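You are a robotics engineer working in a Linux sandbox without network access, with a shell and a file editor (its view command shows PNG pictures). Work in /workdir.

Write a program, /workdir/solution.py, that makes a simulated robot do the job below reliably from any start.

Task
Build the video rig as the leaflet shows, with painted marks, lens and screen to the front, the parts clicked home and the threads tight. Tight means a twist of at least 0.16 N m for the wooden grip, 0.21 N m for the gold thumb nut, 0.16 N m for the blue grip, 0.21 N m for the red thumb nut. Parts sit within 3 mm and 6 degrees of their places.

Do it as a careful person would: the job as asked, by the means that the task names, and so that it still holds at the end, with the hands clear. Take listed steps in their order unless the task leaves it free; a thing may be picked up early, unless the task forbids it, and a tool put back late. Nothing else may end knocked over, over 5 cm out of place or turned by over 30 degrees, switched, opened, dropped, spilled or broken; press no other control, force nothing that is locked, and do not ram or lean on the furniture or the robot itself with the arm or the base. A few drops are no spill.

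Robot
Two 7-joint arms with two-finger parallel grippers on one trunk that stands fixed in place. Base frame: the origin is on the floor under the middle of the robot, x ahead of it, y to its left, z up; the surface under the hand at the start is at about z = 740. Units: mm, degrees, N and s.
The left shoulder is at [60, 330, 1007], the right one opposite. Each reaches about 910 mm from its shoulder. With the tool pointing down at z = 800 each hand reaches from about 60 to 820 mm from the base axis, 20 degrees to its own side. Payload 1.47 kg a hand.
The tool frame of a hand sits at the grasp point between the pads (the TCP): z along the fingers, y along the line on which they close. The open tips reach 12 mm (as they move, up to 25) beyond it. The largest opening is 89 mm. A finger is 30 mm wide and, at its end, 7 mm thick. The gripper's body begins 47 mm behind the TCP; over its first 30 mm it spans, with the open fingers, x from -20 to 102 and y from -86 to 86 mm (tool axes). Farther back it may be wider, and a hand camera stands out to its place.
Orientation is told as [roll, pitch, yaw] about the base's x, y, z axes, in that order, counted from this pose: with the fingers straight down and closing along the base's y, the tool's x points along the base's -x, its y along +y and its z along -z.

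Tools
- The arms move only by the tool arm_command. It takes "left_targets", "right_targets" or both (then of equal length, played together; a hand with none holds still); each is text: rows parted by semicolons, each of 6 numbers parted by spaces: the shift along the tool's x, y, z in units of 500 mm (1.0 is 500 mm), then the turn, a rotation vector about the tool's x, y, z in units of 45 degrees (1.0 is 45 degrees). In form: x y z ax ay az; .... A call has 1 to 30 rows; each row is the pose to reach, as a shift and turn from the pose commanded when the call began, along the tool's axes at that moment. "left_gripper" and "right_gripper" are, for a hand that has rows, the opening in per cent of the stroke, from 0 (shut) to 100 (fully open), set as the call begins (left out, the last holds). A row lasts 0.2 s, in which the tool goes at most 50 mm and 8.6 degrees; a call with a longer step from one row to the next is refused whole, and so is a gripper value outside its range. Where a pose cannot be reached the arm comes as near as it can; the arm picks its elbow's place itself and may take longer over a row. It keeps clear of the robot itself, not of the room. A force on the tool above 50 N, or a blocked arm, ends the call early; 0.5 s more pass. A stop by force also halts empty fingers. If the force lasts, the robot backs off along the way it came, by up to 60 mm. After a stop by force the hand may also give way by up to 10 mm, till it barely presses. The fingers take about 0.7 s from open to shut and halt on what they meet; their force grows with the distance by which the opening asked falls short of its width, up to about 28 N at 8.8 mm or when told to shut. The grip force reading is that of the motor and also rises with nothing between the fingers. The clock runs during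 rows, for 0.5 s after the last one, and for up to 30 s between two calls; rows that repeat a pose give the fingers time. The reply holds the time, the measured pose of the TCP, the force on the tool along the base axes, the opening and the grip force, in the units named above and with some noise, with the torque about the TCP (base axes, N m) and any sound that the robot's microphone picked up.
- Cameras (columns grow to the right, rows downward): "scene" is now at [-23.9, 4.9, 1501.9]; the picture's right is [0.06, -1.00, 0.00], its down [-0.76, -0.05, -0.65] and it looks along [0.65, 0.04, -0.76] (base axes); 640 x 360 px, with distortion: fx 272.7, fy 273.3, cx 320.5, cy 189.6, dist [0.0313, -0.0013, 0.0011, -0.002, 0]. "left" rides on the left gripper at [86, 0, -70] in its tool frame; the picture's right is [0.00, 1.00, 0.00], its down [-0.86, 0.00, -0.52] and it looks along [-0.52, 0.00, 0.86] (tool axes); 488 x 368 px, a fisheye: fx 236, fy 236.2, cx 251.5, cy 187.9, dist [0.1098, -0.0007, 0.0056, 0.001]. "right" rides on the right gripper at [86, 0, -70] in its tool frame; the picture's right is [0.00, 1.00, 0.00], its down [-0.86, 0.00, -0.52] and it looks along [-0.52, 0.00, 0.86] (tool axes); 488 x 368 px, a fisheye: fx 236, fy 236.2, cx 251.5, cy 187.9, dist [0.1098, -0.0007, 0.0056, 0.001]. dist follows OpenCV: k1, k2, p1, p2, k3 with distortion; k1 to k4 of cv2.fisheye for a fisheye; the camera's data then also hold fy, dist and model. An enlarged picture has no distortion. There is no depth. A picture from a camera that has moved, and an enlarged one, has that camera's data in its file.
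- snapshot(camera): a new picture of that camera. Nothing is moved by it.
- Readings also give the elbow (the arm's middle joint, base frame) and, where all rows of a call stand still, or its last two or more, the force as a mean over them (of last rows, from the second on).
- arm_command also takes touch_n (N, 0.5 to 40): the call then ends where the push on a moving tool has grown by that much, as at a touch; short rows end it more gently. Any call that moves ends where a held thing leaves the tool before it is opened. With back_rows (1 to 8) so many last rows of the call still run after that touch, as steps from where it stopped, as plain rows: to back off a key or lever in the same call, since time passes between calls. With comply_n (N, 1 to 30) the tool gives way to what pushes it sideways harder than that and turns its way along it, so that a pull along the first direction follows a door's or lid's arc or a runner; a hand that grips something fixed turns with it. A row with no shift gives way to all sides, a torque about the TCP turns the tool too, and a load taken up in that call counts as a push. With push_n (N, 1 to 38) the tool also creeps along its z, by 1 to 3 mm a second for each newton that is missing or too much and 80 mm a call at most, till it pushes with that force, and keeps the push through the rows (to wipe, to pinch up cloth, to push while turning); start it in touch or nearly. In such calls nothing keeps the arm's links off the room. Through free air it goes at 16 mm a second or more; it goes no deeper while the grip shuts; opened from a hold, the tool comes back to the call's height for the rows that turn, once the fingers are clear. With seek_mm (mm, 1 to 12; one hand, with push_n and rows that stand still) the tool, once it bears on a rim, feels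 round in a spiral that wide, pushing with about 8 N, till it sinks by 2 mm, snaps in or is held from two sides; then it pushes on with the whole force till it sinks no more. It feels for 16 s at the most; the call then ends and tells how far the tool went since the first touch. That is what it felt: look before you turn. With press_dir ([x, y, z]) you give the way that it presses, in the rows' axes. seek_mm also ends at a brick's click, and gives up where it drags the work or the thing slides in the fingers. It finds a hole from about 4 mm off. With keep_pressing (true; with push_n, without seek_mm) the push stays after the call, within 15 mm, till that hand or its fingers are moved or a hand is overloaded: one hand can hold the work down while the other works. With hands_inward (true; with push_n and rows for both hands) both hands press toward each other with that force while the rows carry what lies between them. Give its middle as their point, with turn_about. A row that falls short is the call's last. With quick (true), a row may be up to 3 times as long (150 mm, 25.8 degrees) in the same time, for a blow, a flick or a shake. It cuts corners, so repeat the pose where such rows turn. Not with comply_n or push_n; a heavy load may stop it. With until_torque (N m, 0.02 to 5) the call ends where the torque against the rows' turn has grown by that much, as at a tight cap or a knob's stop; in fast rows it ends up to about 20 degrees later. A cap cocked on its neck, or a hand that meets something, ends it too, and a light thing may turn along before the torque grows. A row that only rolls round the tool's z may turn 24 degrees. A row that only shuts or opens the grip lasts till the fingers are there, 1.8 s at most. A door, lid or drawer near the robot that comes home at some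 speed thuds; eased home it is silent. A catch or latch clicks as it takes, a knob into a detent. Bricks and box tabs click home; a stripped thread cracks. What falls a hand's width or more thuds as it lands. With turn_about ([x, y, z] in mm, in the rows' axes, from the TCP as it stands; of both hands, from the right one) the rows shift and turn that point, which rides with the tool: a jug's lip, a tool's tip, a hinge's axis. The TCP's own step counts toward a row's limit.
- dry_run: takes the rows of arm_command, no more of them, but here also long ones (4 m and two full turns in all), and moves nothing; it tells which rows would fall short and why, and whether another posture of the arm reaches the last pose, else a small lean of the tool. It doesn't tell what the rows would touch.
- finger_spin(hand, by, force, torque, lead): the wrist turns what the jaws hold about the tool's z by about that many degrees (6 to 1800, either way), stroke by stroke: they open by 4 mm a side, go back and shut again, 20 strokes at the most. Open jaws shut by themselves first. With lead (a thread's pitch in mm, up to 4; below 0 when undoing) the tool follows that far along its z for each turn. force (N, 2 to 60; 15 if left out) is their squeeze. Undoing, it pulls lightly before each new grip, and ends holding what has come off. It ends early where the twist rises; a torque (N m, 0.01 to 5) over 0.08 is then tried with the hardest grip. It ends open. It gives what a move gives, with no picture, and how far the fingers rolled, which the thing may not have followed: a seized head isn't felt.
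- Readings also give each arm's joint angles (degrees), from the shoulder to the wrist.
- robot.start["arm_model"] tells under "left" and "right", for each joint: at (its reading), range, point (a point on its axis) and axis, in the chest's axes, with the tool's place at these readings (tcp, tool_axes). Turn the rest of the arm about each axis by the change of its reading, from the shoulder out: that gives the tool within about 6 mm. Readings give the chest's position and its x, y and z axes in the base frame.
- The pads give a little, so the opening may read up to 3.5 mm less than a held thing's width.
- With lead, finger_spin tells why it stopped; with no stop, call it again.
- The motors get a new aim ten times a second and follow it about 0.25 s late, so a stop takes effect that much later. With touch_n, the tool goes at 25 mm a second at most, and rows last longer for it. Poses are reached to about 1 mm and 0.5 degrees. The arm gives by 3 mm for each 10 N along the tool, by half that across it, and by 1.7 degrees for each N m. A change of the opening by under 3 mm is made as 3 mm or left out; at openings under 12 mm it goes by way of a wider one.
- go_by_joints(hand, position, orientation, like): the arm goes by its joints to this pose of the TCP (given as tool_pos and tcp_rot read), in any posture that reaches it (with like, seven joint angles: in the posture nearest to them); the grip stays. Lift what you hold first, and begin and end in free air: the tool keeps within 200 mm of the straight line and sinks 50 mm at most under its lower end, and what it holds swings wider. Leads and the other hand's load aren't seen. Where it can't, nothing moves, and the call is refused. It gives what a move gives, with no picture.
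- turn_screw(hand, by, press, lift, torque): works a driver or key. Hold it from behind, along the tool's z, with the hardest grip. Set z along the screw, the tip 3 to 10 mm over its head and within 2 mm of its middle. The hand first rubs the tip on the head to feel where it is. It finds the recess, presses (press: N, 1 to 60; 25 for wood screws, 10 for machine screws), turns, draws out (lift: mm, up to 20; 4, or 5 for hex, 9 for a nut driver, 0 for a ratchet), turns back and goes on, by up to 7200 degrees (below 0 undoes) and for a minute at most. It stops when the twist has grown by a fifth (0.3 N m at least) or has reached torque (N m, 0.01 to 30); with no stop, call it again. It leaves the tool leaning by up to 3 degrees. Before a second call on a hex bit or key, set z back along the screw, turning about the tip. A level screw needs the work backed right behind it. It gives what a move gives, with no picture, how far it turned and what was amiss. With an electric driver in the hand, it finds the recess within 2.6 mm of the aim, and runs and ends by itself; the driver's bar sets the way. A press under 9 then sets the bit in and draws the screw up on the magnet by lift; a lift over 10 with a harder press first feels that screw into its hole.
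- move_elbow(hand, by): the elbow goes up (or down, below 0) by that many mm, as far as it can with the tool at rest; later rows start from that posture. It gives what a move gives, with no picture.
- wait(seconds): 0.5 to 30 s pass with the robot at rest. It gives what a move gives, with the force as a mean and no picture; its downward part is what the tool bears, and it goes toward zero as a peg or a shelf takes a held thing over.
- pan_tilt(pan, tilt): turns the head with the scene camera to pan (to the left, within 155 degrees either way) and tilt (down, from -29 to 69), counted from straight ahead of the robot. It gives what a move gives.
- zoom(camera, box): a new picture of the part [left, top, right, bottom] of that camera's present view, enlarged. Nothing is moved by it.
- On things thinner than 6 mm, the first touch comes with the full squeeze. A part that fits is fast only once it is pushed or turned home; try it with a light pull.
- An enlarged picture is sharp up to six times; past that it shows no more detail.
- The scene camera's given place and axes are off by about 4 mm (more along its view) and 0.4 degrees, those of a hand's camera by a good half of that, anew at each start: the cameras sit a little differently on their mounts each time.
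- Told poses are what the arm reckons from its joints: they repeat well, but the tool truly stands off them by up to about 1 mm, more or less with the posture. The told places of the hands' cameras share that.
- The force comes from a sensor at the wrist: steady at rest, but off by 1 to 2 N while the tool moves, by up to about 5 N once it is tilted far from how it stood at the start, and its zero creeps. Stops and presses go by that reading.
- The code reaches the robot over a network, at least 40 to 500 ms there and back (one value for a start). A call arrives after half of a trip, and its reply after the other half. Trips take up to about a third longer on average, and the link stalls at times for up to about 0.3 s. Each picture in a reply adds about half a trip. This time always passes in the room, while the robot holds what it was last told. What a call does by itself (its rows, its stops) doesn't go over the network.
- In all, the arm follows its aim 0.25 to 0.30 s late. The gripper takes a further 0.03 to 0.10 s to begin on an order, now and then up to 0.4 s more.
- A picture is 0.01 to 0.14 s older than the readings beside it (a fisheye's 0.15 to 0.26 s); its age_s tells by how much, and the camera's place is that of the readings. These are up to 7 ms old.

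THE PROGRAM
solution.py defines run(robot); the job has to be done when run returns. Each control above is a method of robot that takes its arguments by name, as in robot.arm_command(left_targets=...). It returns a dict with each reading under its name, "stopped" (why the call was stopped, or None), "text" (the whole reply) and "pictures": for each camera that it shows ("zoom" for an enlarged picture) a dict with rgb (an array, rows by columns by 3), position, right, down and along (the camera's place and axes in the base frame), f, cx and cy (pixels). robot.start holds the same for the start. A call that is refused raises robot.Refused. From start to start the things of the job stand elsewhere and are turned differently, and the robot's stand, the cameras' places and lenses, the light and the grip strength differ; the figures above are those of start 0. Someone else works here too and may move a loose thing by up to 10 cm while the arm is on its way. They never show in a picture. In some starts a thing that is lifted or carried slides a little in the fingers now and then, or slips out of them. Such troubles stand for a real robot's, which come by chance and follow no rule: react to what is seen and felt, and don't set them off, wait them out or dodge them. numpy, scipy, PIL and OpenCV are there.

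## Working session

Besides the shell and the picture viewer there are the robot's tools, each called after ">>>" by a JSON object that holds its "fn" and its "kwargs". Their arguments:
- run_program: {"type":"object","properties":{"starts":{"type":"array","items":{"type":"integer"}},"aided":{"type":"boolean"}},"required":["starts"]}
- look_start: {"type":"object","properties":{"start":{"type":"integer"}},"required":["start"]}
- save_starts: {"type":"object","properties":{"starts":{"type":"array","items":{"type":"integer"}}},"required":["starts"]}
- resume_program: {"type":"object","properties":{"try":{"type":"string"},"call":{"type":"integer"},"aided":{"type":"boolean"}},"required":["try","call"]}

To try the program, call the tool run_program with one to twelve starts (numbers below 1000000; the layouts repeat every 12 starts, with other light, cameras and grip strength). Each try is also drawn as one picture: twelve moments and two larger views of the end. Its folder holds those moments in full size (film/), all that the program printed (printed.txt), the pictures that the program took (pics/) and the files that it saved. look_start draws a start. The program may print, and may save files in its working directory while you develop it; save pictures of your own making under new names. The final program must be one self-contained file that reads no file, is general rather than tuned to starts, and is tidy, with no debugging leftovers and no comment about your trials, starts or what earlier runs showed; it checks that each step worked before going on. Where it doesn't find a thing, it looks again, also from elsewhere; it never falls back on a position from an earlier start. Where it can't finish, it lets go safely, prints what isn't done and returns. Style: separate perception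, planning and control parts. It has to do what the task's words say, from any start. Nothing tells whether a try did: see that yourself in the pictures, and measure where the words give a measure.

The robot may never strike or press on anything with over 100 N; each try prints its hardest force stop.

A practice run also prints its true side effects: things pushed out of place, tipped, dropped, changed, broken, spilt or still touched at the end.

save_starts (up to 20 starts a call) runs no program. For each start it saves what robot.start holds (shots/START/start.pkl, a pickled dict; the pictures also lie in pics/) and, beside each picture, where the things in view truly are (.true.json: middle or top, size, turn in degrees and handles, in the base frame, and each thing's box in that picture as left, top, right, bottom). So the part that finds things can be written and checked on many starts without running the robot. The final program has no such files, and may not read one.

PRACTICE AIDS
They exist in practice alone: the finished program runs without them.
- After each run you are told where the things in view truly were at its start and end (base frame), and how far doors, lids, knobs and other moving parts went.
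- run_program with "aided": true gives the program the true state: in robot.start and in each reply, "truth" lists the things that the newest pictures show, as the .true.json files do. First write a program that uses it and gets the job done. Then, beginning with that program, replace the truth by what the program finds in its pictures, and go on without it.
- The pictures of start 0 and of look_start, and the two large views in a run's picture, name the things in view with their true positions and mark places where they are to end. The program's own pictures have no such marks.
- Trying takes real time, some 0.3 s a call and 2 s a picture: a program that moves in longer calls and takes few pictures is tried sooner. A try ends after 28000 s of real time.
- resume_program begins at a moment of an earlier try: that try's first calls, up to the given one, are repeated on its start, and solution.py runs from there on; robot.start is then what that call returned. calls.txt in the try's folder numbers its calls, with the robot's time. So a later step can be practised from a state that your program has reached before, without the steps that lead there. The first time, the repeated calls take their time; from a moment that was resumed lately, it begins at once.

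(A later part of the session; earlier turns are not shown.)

```bash
cd /workdir && cat src/e_finding.py | head -290
```

```text
# ======================================================================================================
# Perception: finding things
# ======================================================================================================

# Brightness, redness and blueness on a log scale; then how much brightness, saturation and hue vary.
COLOURS = {
    "mat": (-0.42, -0.33, -0.14, 0.3, 0.07, 0.05), "wood": (-0.02, 0.17, -0.32, 0.25, 0.07, 0.04),
    "red": (-1.05, 1.3, -0.24, 0.45, 0.33, 0.12), "orange": (-0.54, 0.54, -0.88, 0.35, 0.2, 0.08),
    "yellow": (-0.65, 0.27, -1.35, 0.4, 0.33, 0.09), "gold": (-0.45, 0.22, -1.08, 0.4, 0.25, 0.07),
    "purple": (-0.6, 0.31, 0.66, 0.35, 0.16, 0.07), "blue": (-0.65, -0.58, 0.52, 0.35, 0.15, 0.09),
    "teal": (-0.4, -0.85, 0.0, 0.35, 0.16, 0.06), "lime": (-0.38, -0.33, -0.97, 0.35, 0.25, 0.1),
    "brown": (-0.8, 0.31, -0.35, 0.33, 0.12, 0.05), "black": (-1.35, 0.0, -0.08, 0.35, 0.11, 0.11),
    "grey": (-0.68, -0.04, 0.02, 0.3, 0.05, 0.04), "metal": (-0.2, -0.03, 0.01, 0.45, 0.04, 0.04),
    "steel": (0.15, -0.04, 0.0, 0.33, 0.04, 0.04), "white": (0.08, -0.02, -0.06, 0.3, 0.04, 0.04),
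    "stand": (-0.3, 0.12, -0.33, 0.35, 0.07, 0.07), "screen": (-0.72, -0.22, 0.11, 0.3, 0.13, 0.05),
    "leds": (-0.07, 0.04, -0.29, 0.35, 0.2, 0.06),
}
TONE_AXES = np.array([[1 / 3, 1, 0], [1 / 3, -1, -1], [1 / 3, 0, 1]], np.float32)
DIRECTIONS = sphere(90)


class Evidence:
    """A picture's colours and edges, less what the known things in it account for.
    With lenience, colours may be off by that share of their saturation, as in light that the table reflects."""

    def __init__(self, picture, ground=None, known=(), lenience=0.0):
        self.picture, self.lenience = picture, lenience
        self.tones = self._balanced(cv2.GaussianBlur(picture.rgb.astype(np.float32), (0, 0), 0.7), picture.free)
        self.maps = {None: np.zeros(picture.free.shape, np.int8)}
        mat, wood = self.distance("mat"), self.distance("wood")
        self.wooden, self.stands = wood < 12, np.zeros_like(picture.free)
        if ground is not None:
            on_mat = picture.outline([ground.mat(-2)])
            mat[~picture.outline([ground.mat(2)])], wood[on_mat] = 99, 99
            stands = on_mat & (self.distance("stand") < np.minimum(np.minimum(self.distance("brown"), mat), 8))
            self.stands = cv2.morphologyEx(stands.view(np.uint8), cv2.MORPH_OPEN, np.ones((3, 3))) > 0
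            picture.free = picture.free & (cv2.dilate(self.stands.view(np.uint8), np.ones((5, 5))) == 0)
        self.open = picture.free.copy()
        self.open[[0, -1]] = self.open[:, [0, -1]] = False
        self.novelty = np.minimum(np.minimum(mat, wood), 25).astype(np.float16)     # how unlike the ground
        for thing in known:
            self.claim(thing)

    @staticmethod
    def _balanced(rgb, free):
        """Takes exposure and colour cast out, going by the mat, the table and neutral things."""
        references = np.array([COLOURS[name][:3] for name in ("mat", "wood", "steel")])
        sample, gain = rgb[::7, ::7][free[::7, ::7]], np.full(3, 1 / 130)
        for spread in (0.2, 0.15, 0.1, 0.07):
            misses = (np.log(sample * gain + 0.07) @ TONE_AXES)[:, None] - references
            weights = np.exp(-0.5 * np.sum(misses[..., 1:] ** 2, -1) / spread ** 2)[..., None]
            weights = weights * [[1, 1, 1], [1, 1, 1], [0.02, 0.3, 0.3]]
            gain = gain / np.exp((weights * misses).sum((0, 1)) / (weights.sum((0, 1)) + 10) @ np.linalg.inv(TONE_AXES))
        return (np.log(rgb * gain.astype(np.float32) + 0.07) @ TONE_AXES).astype(np.float16)

    def distance(self, colour, where=..., tint=0.0):
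        """The squared distance of pixels from a colour, in units of its spread; tint allows for coloured light."""
        mean, spread = np.reshape(COLOURS[colour], (2, 3))
        a, b = unit(mean[1:])
        axes = np.array([[1, 0, 0], [0, a, -b], [0, b, a]]) / np.maximum(spread, tint)
        scaled = (self.tones[where] - np.float32(mean)) @ axes.astype(np.float32)
        return np.einsum("...i,...i", scaled, scaled)

    def likeness(self, colour):
        """From -100 to 100 for each pixel: is it of this colour, and not just the ground?"""
        if colour not in self.maps:
            novelty = self.novelty.astype(np.float32)
            least = np.clip(5 * novelty - 150, -100, -35)       # something else may just stand in front
            distance = self.distance(colour, tint=self.lenience * np.hypot(*COLOURS[colour][1:3]))
            self.maps[colour] = np.clip(20 * (np.minimum(novelty, 13) - distance), least, 100).astype(np.int8)
        return self.maps[colour]

    @cached_property
    def edges(self):
        """The nearby edges of each pixel, as a complex number with twice their angle."""
        smooth = self.picture.smooth
        gx, gy = (cv2.Sobel(smooth, cv2.CV_32F, *order, scale=0.25) for order in ((1, 0), (0, 1)))
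        doubled = np.dstack([(gy * gy - gx * gx).sum(2), -2 * (gx * gy).sum(2)])
        power = np.linalg.norm(doubled, axis=2)
        grain = cv2.erode(self.wooden.view(np.uint8), np.ones((5, 5)))
        ridge = (power > 0.6 * cv2.dilate(power, np.ones((3, 3)))) & (grain == 0)
        doubled *= (ridge * np.clip((np.sqrt(power) - 0.25) / 0.7, 0, 1) / (power + 1e-6))[..., None]
        doubled = 2.2 * cv2.GaussianBlur(doubled, (0, 0), 1.8)
        return (doubled / np.maximum(np.linalg.norm(doubled, axis=2, keepdims=True), 1)).view(np.complex64)[..., 0]

    def claim(self, thing):
        """Closes the pixels that show this thing."""
        pixel, grain = self.picture.project(thing.middle)
        if self.picture.inside(pixel, -1.3 * thing.part.shape.radius / grain):
            where = self.picture.outline(thing.bodies, 1.0)
            colours = set(thing.part.shape.colours) - {None} | ({"metal", "black"} if thing.part is LEAFLET else set())
            where[where] = np.min([self.distance(colour, where) for colour in colours], 0) < 16
            self.open &= cv2.morphologyEx(where.view(np.uint8), cv2.MORPH_CLOSE, np.ones((5, 5))) == 0

    def count_as_ground(self, plate):
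        """Takes the base plate's steel for one more colour of the ground, on which things may lie."""
        where = self.picture.outline(plate.bodies, 1.0)
        self.novelty[where] = np.minimum(self.novelty[where], self.distance("steel", where))
        where = self.picture.outline(plate.bodies[1:], 1.0)
        self.open[where] &= self.distance("black", where) > 16

    def keep_to_table(self, ground):
        """Closes the pixels that look past the table's edges."""
        top = cv2.morphologyEx(self.wooden.view(np.uint8), cv2.MORPH_OPEN, np.ones((9, 9))) | self.picture.outline([ground.mat()])
        if top.any():
            top = cv2.fillConvexPoly(top, cv2.convexHull(cv2.findNonZero(top)), 1)
        self.open &= top > 0

    def from_above(self, image, xs, ys, z):
        """An image of the picture's size, read at the points of a grid; zero outside."""
        pixels = self.picture.project(np.dstack([*np.meshgrid(xs, ys, indexing="ij"), np.broadcast_to(z, (len(xs), len(ys)))]))[0]
        return cv2.remap(image.astype(np.float32), pixels.astype(np.float32), None, cv2.INTER_LINEAR)


@dataclass
class Ground:
    """The table and the mat on it."""
    level: float
    centre: np.ndarray
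    axes: np.ndarray
    half: np.ndarray

    def inside_mat(self, points):
        """How far inside the mat's edge the points are."""
        return (self.half - np.abs((points[..., :2] - self.centre) @ self.axes)).min(-1)

    def height(self, points, radius=0.0):
        """The least height within this radius of each point."""
        return self.level + MAT_THICKNESS * (self.inside_mat(points) > radius)

    def clearance(self, part, poses):
        """How far above the ground a part is in these poses."""
        points = apply(poses, feet(part))
        return (points[..., 2] - self.height(points)).min(-1)

    def settled(self, part, poses):
        return shifted(poses, np.multiply.outer(-self.clearance(part, poses), Z))

    def mat(self, margin=0.0):
        flat = self.centre + np.array(list(itertools.product((-1, 1), repeat=2))) * (self.half + margin) @ self.axes.T
        return np.c_[flat, np.full(4, self.level + MAT_THICKNESS)]


class Relief(Ground):
    """The ground with the tops of things on it, given as points."""
    PITCH = 4.0

    def __init__(self, ground, points):
        super().__init__(ground.level, ground.centre, ground.axes, ground.half)
        self.origin = points[:, :2].min(0) - 1.5 * self.PITCH
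        cells = ((points[:, :2] - self.origin) / self.PITCH).astype(int)
        self.tops = np.zeros(cells.max(0) + 2)
        np.maximum.at(self.tops, tuple(cells.T), points[:, 2])

    def height(self, points, radius=0.0):
        cells = np.clip((points[..., :2] - self.origin) / self.PITCH, 0, np.subtract(self.tops.shape, 1)).astype(int)
        return np.maximum(super().height(points, radius), self.tops[cells[..., 0], cells[..., 1]])


def find_ground(views, level):
    xs, ys = np.arange(250, 1050, 2.0), np.arange(-800, 800, 2.0)
    votes = sum(view.from_above(np.where(view.distance("mat") < 10, 1, -0.6) * view.open, xs, ys, level + MAT_THICKNESS)
                for view in views)
    green = cv2.morphologyEx((votes > 0.3).view(np.uint8), cv2.MORPH_OPEN, np.ones((4, 4)))
    count, labels, stats, _ = cv2.connectedComponentsWithStats(cv2.dilate(green, np.ones((15, 15))))
    if count < 2:
        raise Trouble("the mat is not in view")
    i, j = np.nonzero(green * (labels == 1 + stats[1:, cv2.CC_STAT_AREA].argmax()))
    points = np.c_[xs[i], ys[j]]
    axes = rot(cv2.minAreaRect(points.astype(np.float32))[2] * Z)[:2, :2]
    low, high = np.percentile(points @ axes, [0.15, 99.85], axis=0)
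    return Ground(level, axes @ (low + high) / 2, axes, (high - low) / 2 + 1)


@lru_cache(None)
def feet(part):
    shape = part.shape
    return np.vstack([shape.vertices[ConvexHull(shape.vertices).vertices][:64], thinned(shape.skin, 50)])


@lru_cache(None)
def looks(part):
    """For each direction of view: points on its faces and lines, their colours, normals and directions, and their weights."""
    shape, table, count = part.shape, [], 72 if part.shape.radius < 100 else 160
    names = list(dict.fromkeys(shape.colours))
    for direction in DIRECTIONS:
        points, piece, area = shape.surface(frame_along(direction), shape.radius / 14, painted=True)
        index, lengths = shape.visible_edges(shape.middle + (400 + shape.radius) * direction, 250)
        faces, lines = (np.random.default_rng(0).choice(n, count, replace=n < count) for n in (len(points), len(index)))
        along = shape.edge_along[index]
        lengths = lengths * np.linalg.norm(np.cross(along, direction), axis=1)
        normals = unit(np.transpose([shape.distance(points[faces] + a) - shape.distance(points[faces] - a) for a in 0.1 * np.eye(3)]))
        table.append((np.vstack([points[faces], shape.edge_points[index][lines]]),
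                      [names.index(shape.colours[i]) for i in piece[faces]], normals, along[lines],
                      area * len(points) / count, lengths[lines] * len(index) / count))
    points, colours, normals, along, areas, lengths = (np.array(column) for column in zip(*table))
    return points.astype(np.float32), names, colours, normals, along.astype(np.float32), areas, lengths


def agreement(part, poses, views):
    """For each pose: the area (mm2) and the length of lines (mm) that agree with the views, and those in view.
    Steep faces of steel mirror the ground, so they do not count."""
    points, names, colours, normals, along, areas, lengths = looks(part)
    count, sums = colours.shape[1], np.zeros((4, len(poses)))
    for view in views:
        picture = view.picture
        pixel, grain = picture.project(apply(poses, part.shape.middle[None])[:, 0])
        near = np.nonzero(picture.inside(pixel, -(part.shape.radius / grain)[:, None]))[0]
        if not len(near):
            continue
        local = (inv(picture.pose) @ poses[near]).astype(np.float32)
        middle = apply(local, part.shape.middle[None])[:, 0]
        k = np.argmin(np.einsum("nij,ni->nj", local[:, :3, :3], middle) @ DIRECTIONS.T, axis=1)
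        q = apply(local, points[k])
        scale = picture.f / np.maximum(q[..., 2], 5)
        u, v = (np.clip(q[..., i] * scale + picture.centre[i] + 0.5, 0, picture.size[i] - 1).astype(int) for i in (0, 1))
        at = v * picture.size[0] + u
        shown = view.open.take(at)
        alike = np.zeros((len(near), count))
        for index, name in enumerate(names):
            own = colours[k] == index
            alike[own] = view.likeness(name).take(at[:, :count][own]) / 100
        flat = local[:, :2, :3] - (middle[:, :2] / middle[:, 2:])[..., None].astype(np.float32) * local[:, 2:3, :3]
        heading = np.ascontiguousarray(along[k] @ flat.swapaxes(1, 2)).view(np.complex64)[..., 0] + np.float32(1e-6)
        lined = (view.edges.take(at[:, count:]) * heading.conj() / heading).real
        faces = shown[:, :count] * areas[k, None] * np.not_equal(names, None)[colours[k]]
        if "steel" in names:
            faces *= (colours[k] != names.index("steel")) | (np.abs(np.einsum("nij,nj->ni", normals[k], poses[near, 2, :3])) > 0.5)
        lines = shown[:, count:] * lengths[k]
        sums[:, near] += [(faces * alike).sum(1), (lines * lined).sum(1), faces.sum(1), lines.sum(1)]
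    return sums


def nearest_face(part, poses):
    """The part's own direction that would point down if it lay as it can, and how far the poses lean from that."""
    downs = np.vstack([part.spins[:, :3, :3] @ down for down, _ in part.faces])
    leans = angle(-poses[..., 2, None, :3], downs)
    return downs[leans.argmin(-1)], leans.min(-1)


def merits(part, poses, views, ground):
    """How well poses explain the views, less a toll for floating, sinking and leaning."""
    area, length, _, lines = agreement(part, poses, views)
    merit = area / (0.2 * part.shape.radius + 2)
    merit += np.abs(merit) * (np.clip(length / (lines + 1), 0, 1) - 0.6) + length - 0.1 * lines
    lift = ground.clearance(part, poses)
    toll = np.minimum(0.02 * np.maximum(lift, -3 * lift - 3), 0.2 + 0.004 * np.abs(lift))
    toll += np.minimum(0.006 * nearest_face(part, poses)[1], 0.15) + 0.05 * (poses[:, 2, 2] < 0.9)
    return merit - np.abs(merit) * toll


def likely_places(part, views, ground, height, region, count):
    """The middles of the patches of the part's colours, supposing that they are this high above the ground."""
    xs, ys = (np.arange(low, high, 4.0) for low, high in region)
    colours, uses = np.unique(looks(part)[2], return_counts=True)
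    names = [looks(part)[1][c] for c in colours[uses > 0.15 * uses.sum()]]
    z = np.maximum(ground.height(np.dstack(np.meshgrid(xs, ys, indexing="ij"))), ground.level + MAT_THICKNESS) + height
    votes, cover = 0, 0.5
    for view in views:
        alike = np.max([view.likeness(name) for name in names], 0).clip(0) * view.open
        votes, cover = votes + view.from_above(alike, xs, ys, z), cover + view.from_above(view.open, xs, ys, z)
    blur = max(np.median(part.shape.high - part.shape.low), min(part.shape.radius, 60)) / 12
    votes = (votes / cover) ** 1.5
    votes = cv2.GaussianBlur(votes, (0, 0), blur) - 0.8 * cv2.GaussianBlur(votes, (0, 0), 2.5 * blur)
    i, j = np.nonzero((votes == cv2.dilate(votes, np.ones((7, 7)))) & (votes > max(8, 0.12 * votes.max())))
    return [(xs[i[k]], ys[j[k]], 0) for k in np.argsort(-votes[i, j])[:count]]


def tried_poses(part, views, ground, place, down, scatter):
    """(merit, pose) pairs from trying a way to lie at every turn, round a place."""
    shape, count = part.shape, 12 * int(16 + 0.4 * part.shape.radius)
    R = rot(np.outer(np.arange(count) * 360 / count, Z)) @ rot(aligning(down, -Z))
    anchors = shape.middle + np.random.default_rng(0).normal(0, 1.5 + scatter * (shape.high - shape.low), (count, 3))
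    poses = ground.settled(part, pose(place - np.einsum("nij,nj->ni", R, anchors), R))
    merit = merits(part, poses, views, ground).reshape(12, -1)
    return list(zip(merit.max(1), poses.reshape(12, -1, 4, 4)[np.arange(12), merit.argmax(1)]))


def rough_poses(part, views, ground, region):
    """The same for every way to lie and every likely place in the region."""
    shape, places, rated = part.shape, {}, []
    for down, _ in part.faces:
        height = 12 * round(((shape.vertices - shape.middle) @ down).max() / 12)
        if height not in places:
            places[height] = likely_places(part, views, ground, height, region, 6)
        for place in places[height]:
            rated += tried_poses(part, views, ground, place, down, 0.12)
    return rated
```

```bash
cd /workdir && cat src/e_finding.py | tail -n +291; cat src/e_tracking.py
```

```text
def grid_poses(part, views, ground, region, step, yaws):
    """(merit, pose) pairs from trying an upright thing all over a region."""
    grid = np.array(list(itertools.product(*(np.arange(low, high + 1, step) for low, high in region), [0], yaws)))
    poses = ground.settled(part, pose(grid[:, :3], rot(np.outer(grid[:, 3], Z))))
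    merit = merits(part, poses, views, ground)
    return [(merit[i], poses[i]) for i in np.argsort(-merit)[:200]]


def polished(part, rated, views, ground, seeds=30, keep=4):
    """The few poses that explain the views best, bred from the rated ones."""
    random, shape, brood = np.random.default_rng(0), part.shape, 36
    reach = min(1, 60 / shape.radius)
    scale = np.r_[1.5 + 0.04 * (shape.high - shape.low), reach * np.array([0, 0, 8] if part.fixed else [7, 7, 8])]
    best = distinct(part, rated, seeds, 22)

    def moved(parents, steps):
        parents = np.broadcast_to(parents, steps.shape[:-1] + (4, 4)).reshape(-1, 4, 4)
        steps = steps.reshape(-1, 6)
        poses = turned(parents @ pose(steps[:, :3]), steps[:, 3:], apply(parents, shape.middle[None])[:, 0])
        lift = ground.clearance(part, poses)
        poses = shifted(poses, np.outer(np.where(part.fixed | (lift < 3), -lift, -1), Z))
        return poses, merits(part, poses, views, ground)

    for size in (1, 1, 0.8, 0.7, 0.6, 0.45, 0.35, 0.25) if best else ():
        parents = np.array([T for _, T in best])
        steps = random.normal(0, size, (len(best), brood, 6)) * scale
        steps[:, ::3, 3:5] = 0
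        poses, merit = moved(parents[:, None], steps)
        order = np.argsort(-merit.reshape(-1, brood), axis=1)
        blends, blend_merit = moved(parents, np.take_along_axis(steps, order[:, :5, None], 1).mean(1))
        first = order[:, 0] + brood * np.arange(len(best))
        families = zip(best, zip(merit[first], poses[first]), zip(blend_merit, blends))
        best = distinct(part, [max(family, key=lambda pair: pair[0]) for family in families], int(keep + 0.7 * seeds * size ** 2), 15)
    return [T for merit, T in best[:keep] if merit > 0.6 * best[0][0]]


def distinct(part, rated, most, degrees):
    """The best of (merit, pose) pairs, leaving out those that lie near a better one."""
    kept, centred = [], pose(part.shape.middle)
    for merit, T in sorted(rated, key=lambda pair: -pair[0]):
        if kept:
            apart, turn = gap(np.array([K for _, K in kept])[:, None] @ part.spins @ centred, T @ centred)
            if ((apart < 4 + 0.15 * part.shape.radius) & (turn < degrees)).any():
                continue
        kept.append((merit, T))
        if len(kept) == most:
            break
    return kept


def mark_shown(thing, views, others=()):
    """From -1 to 1: do the views show the part's mark where this pose has it? 0 if none of them would."""
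    part = thing.part
    if part.mark is None:
        return 0.0
    limits, colour, share = part.mark
    grid = np.array(list(itertools.product(*(np.linspace(a[0], a[-1], 12 if len(a) > 1 else 1) for a in limits))))
    body = max(set(part.shape.colours) - {None, colour}, key=part.shape.colours.count)
    total, weight = 0.0, 0.5
    for T, view in itertools.product(thing.pose @ part.spins, views):
        picture, points, normal = view.picture, apply(T, grid), T[:3, :3] @ part.mark_normal
        slant = angle(picture.eye - points[0], normal)
        seen = picture.shows(points) & (slant < 70)
        seen[seen] = unhidden(points[seen] + 0.3 * normal, picture.eye, [thing, *others])
        if seen.mean() > 0.3:
            pixels, grain = picture.project(points[seen])
            where = tuple(np.round(pixels).astype(int).T[::-1])
            if colour:
                found = np.mean(view.distance(colour, where, 0.15) < view.distance(body, where, 0.15))
            else:
                tones = view.tones[where].astype(float)
                found = np.mean(np.linalg.norm(tones - np.median(tones, 0), axis=1) > 0.22)
            trust = seen.mean() * np.cos(np.radians(slant)) / grain.mean()
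            total, weight = total + trust * np.clip(3 * found / share - 1, -1, 1), weight + trust
    return total / weight


def refine(thing, pictures, ground, others, spread=1.0, reaches=(3, 2, 1.3, 0.8)):
    """Fits a loose thing to the pictures; if lying flat on even ground fits about as well, it is made to lie flat."""
    part = thing.part
    turn = spread * min(8, 300 / part.shape.radius)
    free = Guess([thing], [4 * spread, 4 * spread, 2.5 * spread, turn, turn, turn])
    if not part.fixed:
        fit_edges([free], pictures, others, reaches)
    down, leaning = nearest_face(part, free.pose)
    level = ground.settled(part, turned(free.pose, aligning(free.pose[:3, :3] @ down, -Z), free.things[0].middle))
    under = apply(level, feet(part))
    drop = np.abs(under - apply(free.pose, feet(part)))[:, 2].max()
    if not part.fixed and (np.ptp(ground.height(under)) > 0.7 or drop > 5 or leaning > 15):
        return free
    nearly_flat = not part.fixed and drop < 2.2 and leaning < 5
    flat = Guess([Thing(part, level)], [3 * spread, 3 * spread, 0.5, 0.2, 0.2, turn])
    fit_edges([flat], pictures, others, reaches[-2:] if nearly_flat else reaches)
    return flat if part.fixed or nearly_flat or flat.support > free.support - 0.04 else free


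@dataclass(eq=False)
class Sighting:
    thing: Thing
    merit: float
    quality: float      # near 1 if colours and lines agree throughout
    area: float         # how much of its colours was in view


def overlaps(thing, others):
    """Whether a thing would take up the room of another."""
    points = thinned(thing.skin, 150)
    return any(np.mean(other.part.shape.distance(apply(inv(other.pose), points)) < -2) > 0.1 for other in others
               if np.linalg.norm(other.middle - thing.middle) < other.part.shape.radius + thing.part.shape.radius)


def showing(thing, views):
    return [view for view in views if view.picture.shows(thinned(thing.skin, 20)).any()]


def sighting_at(part, T, views, ground, known, spread=1.5):
    """The sighting that a fit from this pose leads to, or None if that is no good."""
    views = showing(Thing(part, T), views)
    guess = refine(Thing(part, T), [view.picture for view in views], ground, known, spread, (5, 4, 3, 2, 1.3, 0.8))
    area, _, faces, _ = agreement(part, guess.pose[None], views)[:, 0]
    quality = 0.6 * guess.support + 0.4 * area / max(faces, 1.0)
    if quality < 0.35 or overlaps(guess.things[0], known):
        return None
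    merit = merits(part, guess.pose[None], views, ground)[0] + guess.seen * (guess.support - 0.4)
    return Sighting(guess.things[0], merit + 0.15 * abs(merit) * mark_shown(guess.things[0], views, known), quality, area)


def best_sighting(part, poses, views, ground, known):
    return max(filter(None, (sighting_at(part, T, views, ground, known) for T in poses)), key=lambda s: s.merit, default=None)


def find(part, views, ground, known, region):
    """The best sighting of a loose part in the region, or None."""
    return best_sighting(part, polished(part, rough_poses(part, views, ground, region), views, ground), views, ground, known)


def reconsider(thing, views, ground, known, favour=1.0):
    """The best sighting of a part where this one lies, among all the ways in which it could lie there."""
    part, views = thing.part, showing(thing, views)
    rated = [pair for down in [down for down, _ in part.faces] + list(sphere(12))
             for pair in tried_poses(part, views, ground, thing.middle, down, 0.04)]
    best = best_sighting(part, polished(part, rated, views, ground, 70, 6), views, ground, known)
    kept = sighting_at(part, thing.pose, views, ground, known)
    if kept and (best is None or favour * kept.merit > best.merit):
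        best = kept
    if best and part.lookalikes:
        poses = best.thing.pose @ part.lookalikes
        poses = shifted(poses, np.outer(ground.clearance(part, best.thing.pose) - ground.clearance(part, poses), Z))
        other = best_sighting(part, poses[np.argsort(-merits(part, poses, views, ground))[:3]], views, ground, known)
        if other and other.merit > best.merit * (favour if best is kept else 1):
            best = other
    return best


def find_upright(part, views, ground, known, region):
    """The same for a big thing that stands upright and faces the robot."""
    rated = grid_poses(part, views, ground, region, 14, range(-30, 31, 10))
    return best_sighting(part, polished(part, rated, views, ground), views, ground, known)


def find_all(parts, views, ground, known, region):
    """Finds several parts, the surest first, so that none is mistaken for another one of its colour."""
    found, sightings, fresh = [], dict.fromkeys(parts), set()
    while sightings:
        best = max(filter(None, sightings.values()), key=lambda s: s.quality + 0.15 * np.log(max(s.merit, 1)), default=None)
        doubtful = [part for part in sightings if part not in fresh]
        if best is not None:
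            area, _, faces, _ = agreement(best.thing.part, best.thing.pose[None], views)[:, 0]
            changed = abs(area - best.area) > 0.1 * faces or best.quality < 0.55
            doubtful = [part for part in doubtful if part is best.thing.part and changed]
        for part in doubtful:
            sightings[part] = find(part, views, ground, [*known, *found], region)
        fresh.update(doubtful)
        if doubtful:
            continue
        if best is None:
            break
        del sightings[best.thing.part]
        fresh.clear()
        best = reconsider(best.thing, views, ground, [*known, *found]) or best
        best.thing.pictures = tuple(view.picture for view in showing(best.thing, views))
        found.append(best.thing)
        for view in views:
            view.claim(best.thing)
    return found


def find_clutter(views, ground, known, region, pitch=3.0):
    """Points on the stands, and on any unknown thing: where no view shows the ground and some show something else."""
    xs, ys = (np.arange(low, high, pitch) for low, high in region)
    grid = np.dstack(np.meshgrid(xs, ys, indexing="ij"))
    floor, stands, strangers, points = ground.height(grid), True, True, []
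    for height in (5, 10, 15, 23, 33, 45, 59, 75):
        counts = 0
        for view in views:
            layers = np.dstack([view.open & (view.novelty <= 16), view.open & (view.novelty > 16), view.stands])
            on_table, on_mat = (view.from_above(layers, xs, ys, ground.level + height + extra) for extra in (0, MAT_THICKNESS))
            counts = counts + (np.where((floor > ground.level)[..., None], on_mat, on_table) > 0.6)
        bare, strange, wooden = np.moveaxis(counts, 2, 0)
        stands = stands & (bare == 0) & (wooden > 0) & (height < 16) & (ground.inside_mat(grid) > 3)
        stands &= cv2.blur(stands.astype(np.float32), (3, 3)) > 0.3
        strangers = strangers & (bare == 0) & (strange > 1)
        strangers = cv2.morphologyEx(strangers.view(np.uint8), cv2.MORPH_OPEN, np.ones((5, 5))) > 0
        points.append(np.c_[grid[stands | strangers], floor[stands | strangers] + height])
    points = np.vstack(points)
    for thing in known:
        points = points[thing.part.shape.distance(apply(inv(thing.pose), points)) > 3]
    return points


def around(point, radius):
    return (point[0] - radius, point[0] + radius), (point[1] - radius, point[1] + radius)


def plate_in(picture, ground, rough):
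    """The base plate's pose as this one picture has it, or None."""
    guesses = []
    rated = grid_poses(PLATE, [Evidence(picture)], ground, around(rough.pose[:3, 3], 24), 2, rotvec(rough.pose[:3, :3])[2:])
    for _, T in distinct(PLATE, rated, 1, 10) + rated[10:50:20]:
        guesses.append(Guess([Thing(PLATE, T)], [8, 8, 8, 0.7, 0.7, 2]))
        fit_edges(guesses[-1:], [picture], reaches=(6, 5, 4, 3, 2, 1.3, 1, 0.8), sway=0.01)
    best = max(guesses, key=lambda guess: guess.support * guess.seen)
    return best.pose if best.support > 0.6 and best.seen > 900 else None


def calibrate(sightings, level):
    """From (picture, plate pose in it) pairs: the plate's pose, and how each camera really sits on its mount."""
    cameras = ("scene",) + HANDS
    first = sightings[-1][1]

    def unpack(x):
        plate = pose((*(first[:2, 3] + x[:2]), level + MAT_THICKNESS + x[2]), rot(x[3] * Z))
        return plate, {c: pose(m[:3], rot(m[3:])) for c, m in zip(cameras, x[4:].reshape(3, 6))}

    def misses(x):
        plate, mounts = unpack(x)
        result = [x / [50, 50, 1.2, 200, 4, 4, 8, 0.4, 0.4, 0.4, *[2.5, 2.5, 5, 0.25, 0.25, 0.25] * 2]]
        for picture, seen in sightings:
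            a, b = inv(picture.pose) @ seen, inv(picture.told @ mounts[picture.camera]) @ plate
            ray = unit(a[:3, 3])
            miss = np.r_[(a - b)[:3, 3] @ frame_along(ray), rotvec(a[:3, :3] @ b[:3, :3].T) @ frame_along(ray)]
            result.append(miss / ([0.2, 0.2, 2, 0.25, 0.25, 0.05] if picture.camera == "scene" else [0.4, 0.4, 0.6, 0.15, 0.15, 0.12]))
        return np.concatenate(result)

    start = np.r_[0, 0, 0, rotvec(first[:3, :3])[2], np.zeros(18)]
    return unpack(least_squares(misses, start, loss="soft_l1", f_scale=2).x)


# ======================================================================================================
# Perception: keeping track of things
# ======================================================================================================

MARK_UNKNOWN, MARK_INFERRED, MARK_SEEN = range(3)


def recheck(thing, fresh, earlier, ground, others):
    """A loose thing as fresh views show it at about the same place, or None; earlier views help unless it has moved."""
    for views in [fresh + earlier] * bool(earlier) + [fresh]:
        best = reconsider(thing, views, ground, others, 1.12)
        latest = best if views is fresh else best and sighting_at(thing.part, best.thing.pose, fresh, ground, others, 0.4)
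        if latest and latest.quality > max(0.5, best.quality - 0.22) and np.less(gap(latest.thing.pose, best.thing.pose), (4, 5)).all():
            return Thing(thing.part, latest.thing.pose, tuple(view.picture for view in showing(latest.thing, views))[:7])
    return None


def facing(thing, views, others):
    """Of the poses that differ only by the place of its mark, the one that the views bear out; and how sure that is."""
    poses = thing.pose @ thing.part.twins
    shown = np.array([mark_shown(Thing(thing.part, T), views, others) for T in poses])
    best = shown.argmax() if shown.max() > shown[0] + 0.2 else 0
    lead = shown[best] - np.delete(shown, best).max(initial=-1)
    return poses[best], MARK_SEEN if shown[best] > 0.5 else MARK_INFERRED if lead > 0.45 else MARK_UNKNOWN


def colour_areas(thing, views, others):
    """How much of the thing's faces in view has its colours, and how much is in view."""
    shape, areas = thing.part.shape, np.zeros(2)
    for view in views:
        picture = view.picture
        points, piece, area = shape.surface(frame_along(apply(inv(thing.pose), picture.eye) - shape.middle), shape.radius / 16, True)
        points = apply(thing.pose, points)
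        seen = picture.shows(points)
        seen[seen] = unhidden(points[seen], picture.eye, others)
        pixels, colours = np.round(picture.project(points[seen])[0]).astype(int), np.array(shape.colours, object)[piece[seen]]
        for colour in set(colours) - {None}:
            own = pixels[colours == colour]
            areas += area * np.array([np.sum(view.distance(colour, (own[:, 1], own[:, 0]), 0.055) < 16), len(own)])
    return areas


def colours_shown(thing, views, others):
    alike, area = colour_areas(thing, views, others)
    return alike / (area + 10)


def fit_in_hand(thing, tool, views, others):
    """A guess of a held thing, fitted to the views; it may have slid or swung between the pads."""
    part, frame = thing.part, tool @ pose(12 * Z)
    firm, loose, scale = [1.2, 0.4, 1.2, 0.8, 2.5, 0.8], [4, 0.4, 4, 0.8, 6, 0.8], 0.2 * part.shape.radius + 2
    random = np.random.default_rng(0)
    steps = random.normal(0, 1, (2400, 6)) * [4, 0, 4, 0, 11, 0] * random.uniform(0.3, 1.4, (2400, 1))
    steps[::2, :3] -= np.outer(random.uniform(0, 28, 1200), unit(tool[2, :3] * [1, 0, 1]))
    poses = Guess([thing], loose, frame).motion(steps) @ thing.pose
    area, length, _, lines = agreement(part, poses, views)
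    likely = [T for _, T in distinct(part, zip(area / scale + length - 0.1 * lines, poses), 4, 6)]
    rated = []
    for favour, spread, T in [(1.12, firm, thing.pose), (1.05, loose, thing.pose)] + [(1.0, loose, T) for T in likely]:
        guess = Guess([Thing(part, T)], spread, frame)
        fit_edges([guess], [view.picture for view in views], others, (4, 3, 2, 1.3, 0.8))
        alike, area = colour_areas(guess.things[0], views, others)
        merit = favour * ((2.5 * alike - 1.5 * area) / scale + 2 * guess.seen * (guess.support - 0.4))
        rated.append((merit, guess.support + alike / (area + 10), guess))
    best, kept = (max(some, key=lambda rating: rating[0]) for some in (rated, rated[:2]))
    return (kept if kept[1] > best[1] - 0.05 else best)[2]


def fit_rig(scene, pictures, others):
    """Fits the rig as one body, if it is about where it was; tells whether it is."""
    plate, guesses = scene.rig[PLATE].pose, []
    for offset in itertools.product((0, -6, 6), (0, -6, 6), [0]):
        things = [Thing(thing.part, shifted(thing.pose, offset)) for thing in scene.rig.values()]
        guesses.append(Guess(things, [4, 4, 0.3, 0.1, 0.1, 1.5], plate))
        fit_edges(guesses[-1:], pictures, others, (4, 3, 2, 1.3, 0.8))
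        if guesses[-1].support > 0.62:
            break
    best = max(guesses, key=lambda guess: guess.support - 0.02 * min(np.linalg.norm(guess.moved[:2]), 6))
    found = best.support > 0.3 + 0.03 * min(np.linalg.norm(best.moved[:2]), 6)
    if found:
        scene.move_rig(best.pose)
    return found


def fit_pair(held, parent, pictures, others):
    """Fits a guess of a part together with the thing that takes it, so that their relation is exact; returns its seat."""
    seat = parent.pose @ pose(held.things[0].part.seat)
    holder = Guess([parent], [0.8, 0.8, 0.5, 0.3, 0.3, 0.7], seat)
    fit_edges([held, holder], pictures, others, (1.6, 1.2, 0.8, 0.8))
    return holder.pose @ pose(held.things[0].part.seat)


def fit_at_seat(thing, seat, views, others):
    """A guess of a part that was left in this pose at its seat, and may have sunk in; None if it is not seen there."""
    part, rated = thing.part, []
    seats = seat @ part.spins
    seat = seats[gap(seats, thing.pose)[1].argmin()]
    top = np.clip(thing.pose[2, 3] - seat[2, 3], 0, part.entry)
    starts = [shifted(seat, height * Z) for height in np.arange(0, top + 5, 4)] + [thing.pose]
    for favour, spread, T in [(0.05, [0.8, 0.8, 0.6, 1, 1, 1], seat)] + [(0, [1.5, 1.5, 3, 2, 2, 2], T) for T in starts]:
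        guess = Guess([Thing(part, T)], spread)
        fit_edges([guess], [view.picture for view in views], others, (3, 2, 1.3, 0.8))
        shown = colours_shown(guess.things[0], views, others)
        if min(guess.support, shown) > 0.45:
            rated.append((guess.support + shown + favour, guess))
    rating, guess = max(rated, key=lambda pair: pair[0], default=(0, None))
    return guess if rating > 1.1 else None


def misfit(thing, seat):
    """How far a part is beside its seat and above it, and by how many degrees it is turned."""
    part = thing.part
    turn = angle(thing.pose[:3, 2], seat[:3, 2]) if part.turns == ROUND else gap(seat @ part.spins, thing.pose)[1].min()
    return np.linalg.norm(thing.pose[:2, 3] - seat[:2, 3]), thing.pose[2, 3] - seat[2, 3], turn


def in_mouth(thing, seat):
    """Whether a part sits in its seat, so that a push or a turn would drive it home."""
    return np.less(misfit(thing, seat), (3.5, (thing.part.entry + thing.part.travel) / (1 + bool(thing.part.travel)) + 1, 7)).all()


def whole_rig(scene):
    """What has been built so far as one part, in the base plate's frame."""
    back = inv(scene.rig[PLATE].pose)
    return Part("rig", [(apply(back @ thing.pose, points), colour)
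                        for thing in scene.rig.values() for points, colour in thing.part.model], fixed=True)
```

```bash
cd /workdir && cat src/h_job.py | head -330
```

```text
# ======================================================================================================
# The job
# ======================================================================================================

TABLE_LEVEL = 740.0
BUILD_X = 592.0             # the base plate is drawn this near, so that both arms reach the top of the rig
LENIENCE = 0.33             # for a second try, when a part's colours have not been recognised
TORQUE_MARGIN = 1.5         # threads are tightened this much beyond what they need


class RigMoved(Trouble):
    """The pictures do not show the rig where it was."""


class Survey:
    """Looks the table over with all three cameras."""

    def __init__(self, arms, eyes):
        self.arms, self.eyes = arms, eyes

    def overview(self, region):
        """Views of a region from the head and from above; the hands begin and end parked."""
        pictures = self.eyes.tiles("scene", region, (TABLE_LEVEL, TABLE_LEVEL + 110), 3, 2)
        for hand in HANDS:
            middle = np.mean(region[1]) + SIDE[hand] * np.ptp(region[1]) / 4
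            for x, tilt in ((520, 10), (640, 30)):
                R = rot(-tilt * Y) @ rot(180 * Z) @ DOWN
                self.arms.go_by_joints(hand, pose((x, middle, 1180) - R @ HAND_CAMERA[:3, 3], R))
                pictures += [self.eyes.picture(hand, np.array([left, 30]), np.array([left + 186, 216])) for left in (70, 247)]
            self.arms.go_by_joints(hand, parked(hand))
        return pictures

    def plate_views(self, plate, ground):
        """Close pictures of the base plate from many sides, by both hands."""
        target, pictures = apply(plate.pose, 12 * Z), []
        for hand in HANDS:
            tools = viewpoints(hand, target, 300, Obstacles(ground, [plate.skin]))
            for tool in sorted(varied(tools[(tools[:, 2, 3] > 935) & (tools[:, 0, 3] < 700)], 4), key=lambda T: posture(hand, T)[1]):
                above = shifted(tool, (-30, 0, 70))
                self.arms.go_by_joints(hand, above)
                self.arms.follow(hand, np.array([*line(above, tool), tool]))
                pictures.append(self.eyes.close_up(hand, target, 135))
                self.arms.move(hand, above)
            self.arms.go_by_joints(hand, parked(hand))
        return pictures

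    def first_look(self):
        """Finds the ground, the base plate and the parts, and on the way how the cameras sit."""
        for hand in HANDS:
            self.arms.go_by_joints(hand, parked(hand))
        self.eyes.face_table()
        pictures = self.overview(((330, 900), (-560, 600)))
        ground = find_ground([Evidence(picture) for picture in pictures], TABLE_LEVEL)
        views = [Evidence(picture, ground) for picture in pictures]
        sighting = find_upright(PLATE, views, ground, [], ((450, 800), (-300, 300)))
        if sighting is None:
            raise Trouble("the base plate is not in view")
        close = [self.eyes.close_up("scene", sighting.thing.middle, 110)] + self.plate_views(sighting.thing, ground)
        pairs = [(picture, plate_in(picture, ground, sighting.thing)) for picture in close]
        pairs = [pair for pair in pairs if pair[1] is not None]
        if len(pairs) < 5:
            raise Trouble("the base plate is not seen well enough")
        where, self.eyes.mounts = calibrate(pairs, TABLE_LEVEL)
        for picture in pictures:
            picture.pose = picture.told @ self.eyes.mounts[picture.camera]
        plate = Thing(PLATE, where)
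        ground = find_ground([Evidence(picture) for picture in pictures], where[2, 3] - MAT_THICKNESS)
        scene = Scene(ground, {PLATE: plate}, {}, [], np.zeros((0, 3)), pose((min(BUILD_X, where[0, 3]), *where[1:3, 3])))
        views = [Evidence(picture, ground, [plate]) for picture in pictures]
        leaflet = find_upright(LEAFLET, views, ground, [plate], ((700, 1000), (-300, 300)))
        if leaflet:
            scene.fixtures.append(leaflet.thing)
            for view in views:
                view.claim(leaflet.thing)
        sides = ground.mat(110)[:, 1]
        found = find_all(KIT, views, ground, scene.things(), ((320, 920), (sides.min(), sides.max())))
        scene.loose = {thing.part: thing for thing in found}
        scene.clutter = find_clutter(views, ground, scene.things(), ((260, 1000), (-800, 800)))
        return scene


class Builder:
    """Puts the parts in, one after the other, checking each step."""

    def __init__(self, arms, eyes, scene):
        self.arms, self.eyes, self.scene = arms, eyes, scene
        self.hands = Hands(arms, scene)
        self.home = scene.rig[PLATE].pose
        self.marks = {}             # how sure it is, for each part, which way its mark faces
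        self.fast = set()           # the parts that have clicked home or been screwed tight
        self.pull_out = set()       # the parts that sit badly and have to be put in anew
        self.not_at_seat = set()    # the lost parts that have been looked for at their seats
        self.shunned = []           # grasps that failed, as hand and tool pose
        self.random = np.random.default_rng(0)

    # ---- Looking

    def pictures(self, hand, place, radius):
        return [self.eyes.close_up(camera, place, radius) for camera in (hand, "scene")]

    def views(self, pictures, part, lenience=0.0):
        """The evidence of these pictures about a part."""
        views = [Evidence(picture, self.scene.ground, self.scene.things(part, PLATE), lenience) for picture in pictures]
        for view in views:
            view.count_as_ground(self.scene.rig[PLATE])
        return views

    def note(self, thing, views):
        """Takes down where a loose part lies and which way it faces."""
        scene, part = self.scene, thing.part
        if part in scene.loose:
            poses = thing.pose @ part.twins
            turns = gap(poses[:, None] @ part.spins, scene.loose[part].pose)[1].min(1)
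            thing.pose = poses[turns.argmin()]
            if turns.min() > 40:
                self.marks.pop(part, None)
        T, certainty = facing(thing, views, scene.things(part))
        if certainty >= self.marks.get(part, MARK_UNKNOWN):
            thing.pose, self.marks[part] = T, certainty
        scene.loose[part] = thing
        scene.lost.pop(part, None)
        return thing

    def make_sure(self, thing, pictures):
        """Checks a loose part's pose with fresh pictures and takes it down; None if it is not there."""
        scene, part = self.scene, thing.part
        for lenience in (0.0, LENIENCE):
            fresh, earlier = self.views(pictures, part, lenience), self.views(thing.pictures, part, lenience)
            seen = recheck(thing, fresh, earlier, scene.floor(thing.skin[:, 2].min() + 6), scene.things(part))
            if seen:
                return self.note(seen, [view for view in fresh + earlier if view.picture in seen.pictures])
        return None

    def look_again(self, hand, part):
        """Looks at a loose part from where the hand is; it may have been moved."""
        thing = self.scene.loose[part]
        return self.make_sure(thing, self.pictures(hand, thing.middle, part.shape.radius + 28)) or self.search(part)

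    def look_round(self, place, radius, count):
        """Pictures of a place from the head and from several sides."""
        hand = min(HANDS, key=lambda h: np.linalg.norm(place - shoulder(h)) - 60 * (not self.hands.is_parked(h)))
        pictures, tools = [], viewpoints(hand, place, 130 + 1.3 * radius, self.scene.obstacles())
        for tool in varied(tools, count, self.random.uniform(0, 20, len(tools))):
            with suppress(Trouble):
                self.hands.travel(hand, tool, STROKE)
                pictures.append(self.eyes.close_up(hand, place, radius))
        self.hands.park(hand)
        return pictures + [self.eyes.close_up("scene", place, radius)]

    def search(self, part):
        """Finds a part that is not where it was: first at its seat, then round its last place, then on the whole table."""
        scene = self.scene
        if part in scene.loose:
            scene.lost[part] = scene.loose.pop(part)
        lost, found = scene.lost.get(part), None
        if lost and part not in self.not_at_seat and PARTS[part.parent] in scene.rig and misfit(lost, scene.seat(part))[0] < 12:
            self.not_at_seat.add(part)
            views = self.views(self.look_round(lost.middle, part.shape.radius + 40, 2), part)
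            guess = fit_at_seat(lost, scene.seat(part), views, scene.things())
            if guess:
                return self.note(guess.things[0], views)
        self.marks.pop(part, None)
        if lost:
            place = np.r_[lost.middle[:2], scene.ground.level + 20]
            found = self.find_among(self.look_round(place, 130 + part.shape.radius / 2, 3), part, around(place, 150))
        if not found:
            region = (240, 1020), (-780, 780)
            for hand in HANDS:
                self.hands.park(hand)
            found = self.find_among(Survey(self.arms, self.eyes).overview(region), part, region)
        if not found:
            self.not_at_seat.discard(part)
            raise Trouble("it is nowhere to be seen")
        return found

    def find_among(self, pictures, part, region):
        """Looks for a part in these pictures, on the ground and on the rig, and makes sure of it from nearby."""
        scene, refuted = self.scene, []
        for lenience in (0.0, LENIENCE, LENIENCE):
            views = self.views(pictures, part, lenience)
            for view in views:
                view.keep_to_table(scene.ground)
                for thing in refuted:
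                    view.claim(thing)
            sightings = [find(part, views, scene.floor(level), scene.things(), region) for level in (0, np.inf)]
            for sighting in sorted(filter(None, sightings), key=lambda s: -s.merit):
                thing = sighting.thing
                if all(np.linalg.norm(thing.middle - other.middle) > 10 for other in refuted):
                    thing.pictures = tuple(view.picture for view in showing(thing, views))
                    seen = self.make_sure(thing, self.look_round(thing.middle, part.shape.radius + 28, 2))
                    if seen:
                        return seen
                    refuted.append(thing)
        return None

    def make_out_mark(self, part):
        """Looks at a part from the sides where its mark may be; tells whether it is then known which way it faces."""
        scene, thing = self.scene, self.scene.loose[part]
        if len(part.twins) == 1:
            return True
        for T in (thing.pose @ np.array(part.twins)[:, None] @ part.spins).reshape(-1, 4, 4):
            if self.marks.get(part) != MARK_SEEN and gap(pose(thing.middle), pose(scene.loose[part].middle))[0] < 10:
                view = plan_view(apply(T, part.mark_place), T[:3, :3] @ part.mark_normal, scene, part)
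                if view:
                    self.hands.travel(*view, STROKE)
                    self.look_again(view[0], part)
        return self.marks.get(part, MARK_UNKNOWN) > MARK_UNKNOWN

    def look_in_hand(self, place, radius, *cameras):
        """Sees how the held part lies in the hand; returns the guess of it and the views."""
        grip, scene = self.hands.grip, self.scene
        tool = self.arms.tool(grip.hand)
        views = [Evidence(self.eyes.close_up(camera, place, radius)) for camera in (grip.hand, "scene", *cameras)]
        guess = fit_in_hand(self.hands.held(), tool, views, scene.things())
        if guess.support > 0.4:
            grip.load.pose = inv(tool) @ guess.pose
        return guess, views

    def find_rig(self, pictures, others=()):
        """Brings the rig's place up to date."""
        scene = self.scene
        if not fit_rig(scene, pictures, [*scene.loose.values(), *others]):
            raise RigMoved("the rig is not where it was")

    def search_rig(self):
        """Looks for the rig with the head and from several sides."""
        scene, plate = self.scene, self.scene.rig[PLATE]
        for hand in HANDS:
            self.hands.park(hand)
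        pictures = self.eyes.tiles("scene", around(plate.middle, 260), (plate.middle[2], plate.middle[2] + 200), 2, 1)
        views = [Evidence(picture, scene.ground, scene.fixtures) for picture in pictures]
        sighting = find_upright(whole_rig(scene), views, scene.ground, [], around(plate.middle, 120))
        if sighting and sighting.quality > 0.5:
            scene.move_rig(sighting.thing.pose)
        fit_rig(scene, self.look_round(plate.middle + 40 * Z, 170, 2), scene.loose.values())

    # ---- Moving loose parts

    def pick_up(self, part, aside=False):
        """Takes a part as its next transfer demands, after a fresh look; returns that transfer."""
        scene, hands = self.scene, self.hands
        if part not in scene.loose:
            self.search(part)
        for _ in range(5):
            transfer = plan_transfer(scene.loose[part], scene, self.shunned, aside)
            hand, grasp = transfer.hand, transfer.grasp
            try:
                hands.travel(hand, backed(transfer.source @ grasp.pose, STANDOFF), grasp.width + transfer.spread)
                stand = self.arms.tool(hand)
                sources = self.look_again(hand, part).pose @ part.spins
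                source = sources[gap(sources, transfer.source)[1].argmin()]
                tool = source @ grasp.pose
                if (np.less(gap(tool, transfer.source @ grasp.pose), (9, 10)).all() and gap(stand, self.arms.tool(hand))[0] < 1
                        and np.isfinite(table_cost(scene.obstacles(part), hand, tool, grasp, transfer.spread - 2))):
                    self.not_at_seat.discard(part)
                    hands.take(hand, Thing(part, source), grasp)
                    return transfer
            except Slipped:
                raise
            except Trouble:
                self.shunned.append((hand, transfer.source @ grasp.pose))
                raise
        raise Trouble("it does not lie as it seemed to")

    def put_down(self, target=None):
        """Puts the held part down in this pose, or else wherever that is easiest."""
        hands, scene, grip = self.hands, self.scene, self.hands.grip
        for _ in range(3):
            if target is None or not fits_there(grip, target, scene):
                target = easiest_rest(grip, hands.held(), scene)
            above = shifted(target, LIFT * Z)
            hands.travel(grip.hand, above @ inv(grip.load.pose))
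            self.look_in_hand(hands.held().middle, grip.load.part.shape.radius + 15)
            if np.less(gap(hands.held().pose, above), (9, 8)).all() and fits_there(grip, target, scene):
                break
        hands.set_down(target)

    def hand_over(self, transfer):
        """Passes the held part to the other hand, which is to make this transfer."""
        hands, giver, grasp = self.hands, self.hands.grip, transfer.grasp
        radius = giver.load.part.shape.radius + 25
        hands.travel(giver.hand, transfer.source @ inv(giver.load.pose))
        self.look_in_hand(hands.held().middle, radius)
        hands.reach(transfer.hand, backed(hands.held().pose @ grasp.pose, STANDOFF), grasp.width + transfer.spread)
        guess, _ = self.look_in_hand(hands.held().middle, radius, transfer.hand)
        if guess.support < 0.4 or hands_apart(np.eye(4), giver.grasp.width, giver.load.pose @ grasp.pose, grasp.width) < 0:
            raise Trouble("the other hand cannot take it as it lies")
        hands.take_over(transfer.hand, grasp)

    def persist(self, step, tries):
        """Repeats a step till it tells that it is done, clearing up after each trouble."""
        trouble = Trouble("it took too many moves")
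        for _ in range(tries):
            try:
                if step():
                    return
            except Trouble as latest:
                trouble = latest
                self.recover(trouble)
        raise trouble

    def recover(self, trouble):
        """Gets the hands free and empty, and finds what has gone astray."""
        hands, scene = self.hands, self.scene
        for _ in range(3):
            with suppress(Trouble):
                if hands.grip:
                    idle = OTHER[hands.grip.hand]
                    if not hands.is_parked(idle):
                        hands.withdraw(idle, STANDOFF)
                    self.get_rid()
                for hand in HANDS:
                    if scene.obstacles().room(hand, self.arms.tool(hand), self.arms.opening(hand)) < 12:
                        hands.withdraw(hand)
                break
        with suppress(Trouble):
            if isinstance(trouble, RigMoved):
                self.search_rig()
            for part in list(scene.lost) if isinstance(trouble, Slipped) else ():
                self.search(part)

    def get_rid(self):
        """Puts down what is held; if it is caught in the rig, it is left there."""
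        hands, part = self.hands, self.hands.grip.load.part
        parent = self.scene.rig.get(PARTS[part.parent])
        beside, height, _ = misfit(hands.held(), self.scene.seat(part)) if parent else (np.inf, 0, 0)
        if hands.lift(max(part.entry + 20 - height, 10) if beside < 15 else 15):
            self.put_down()
```

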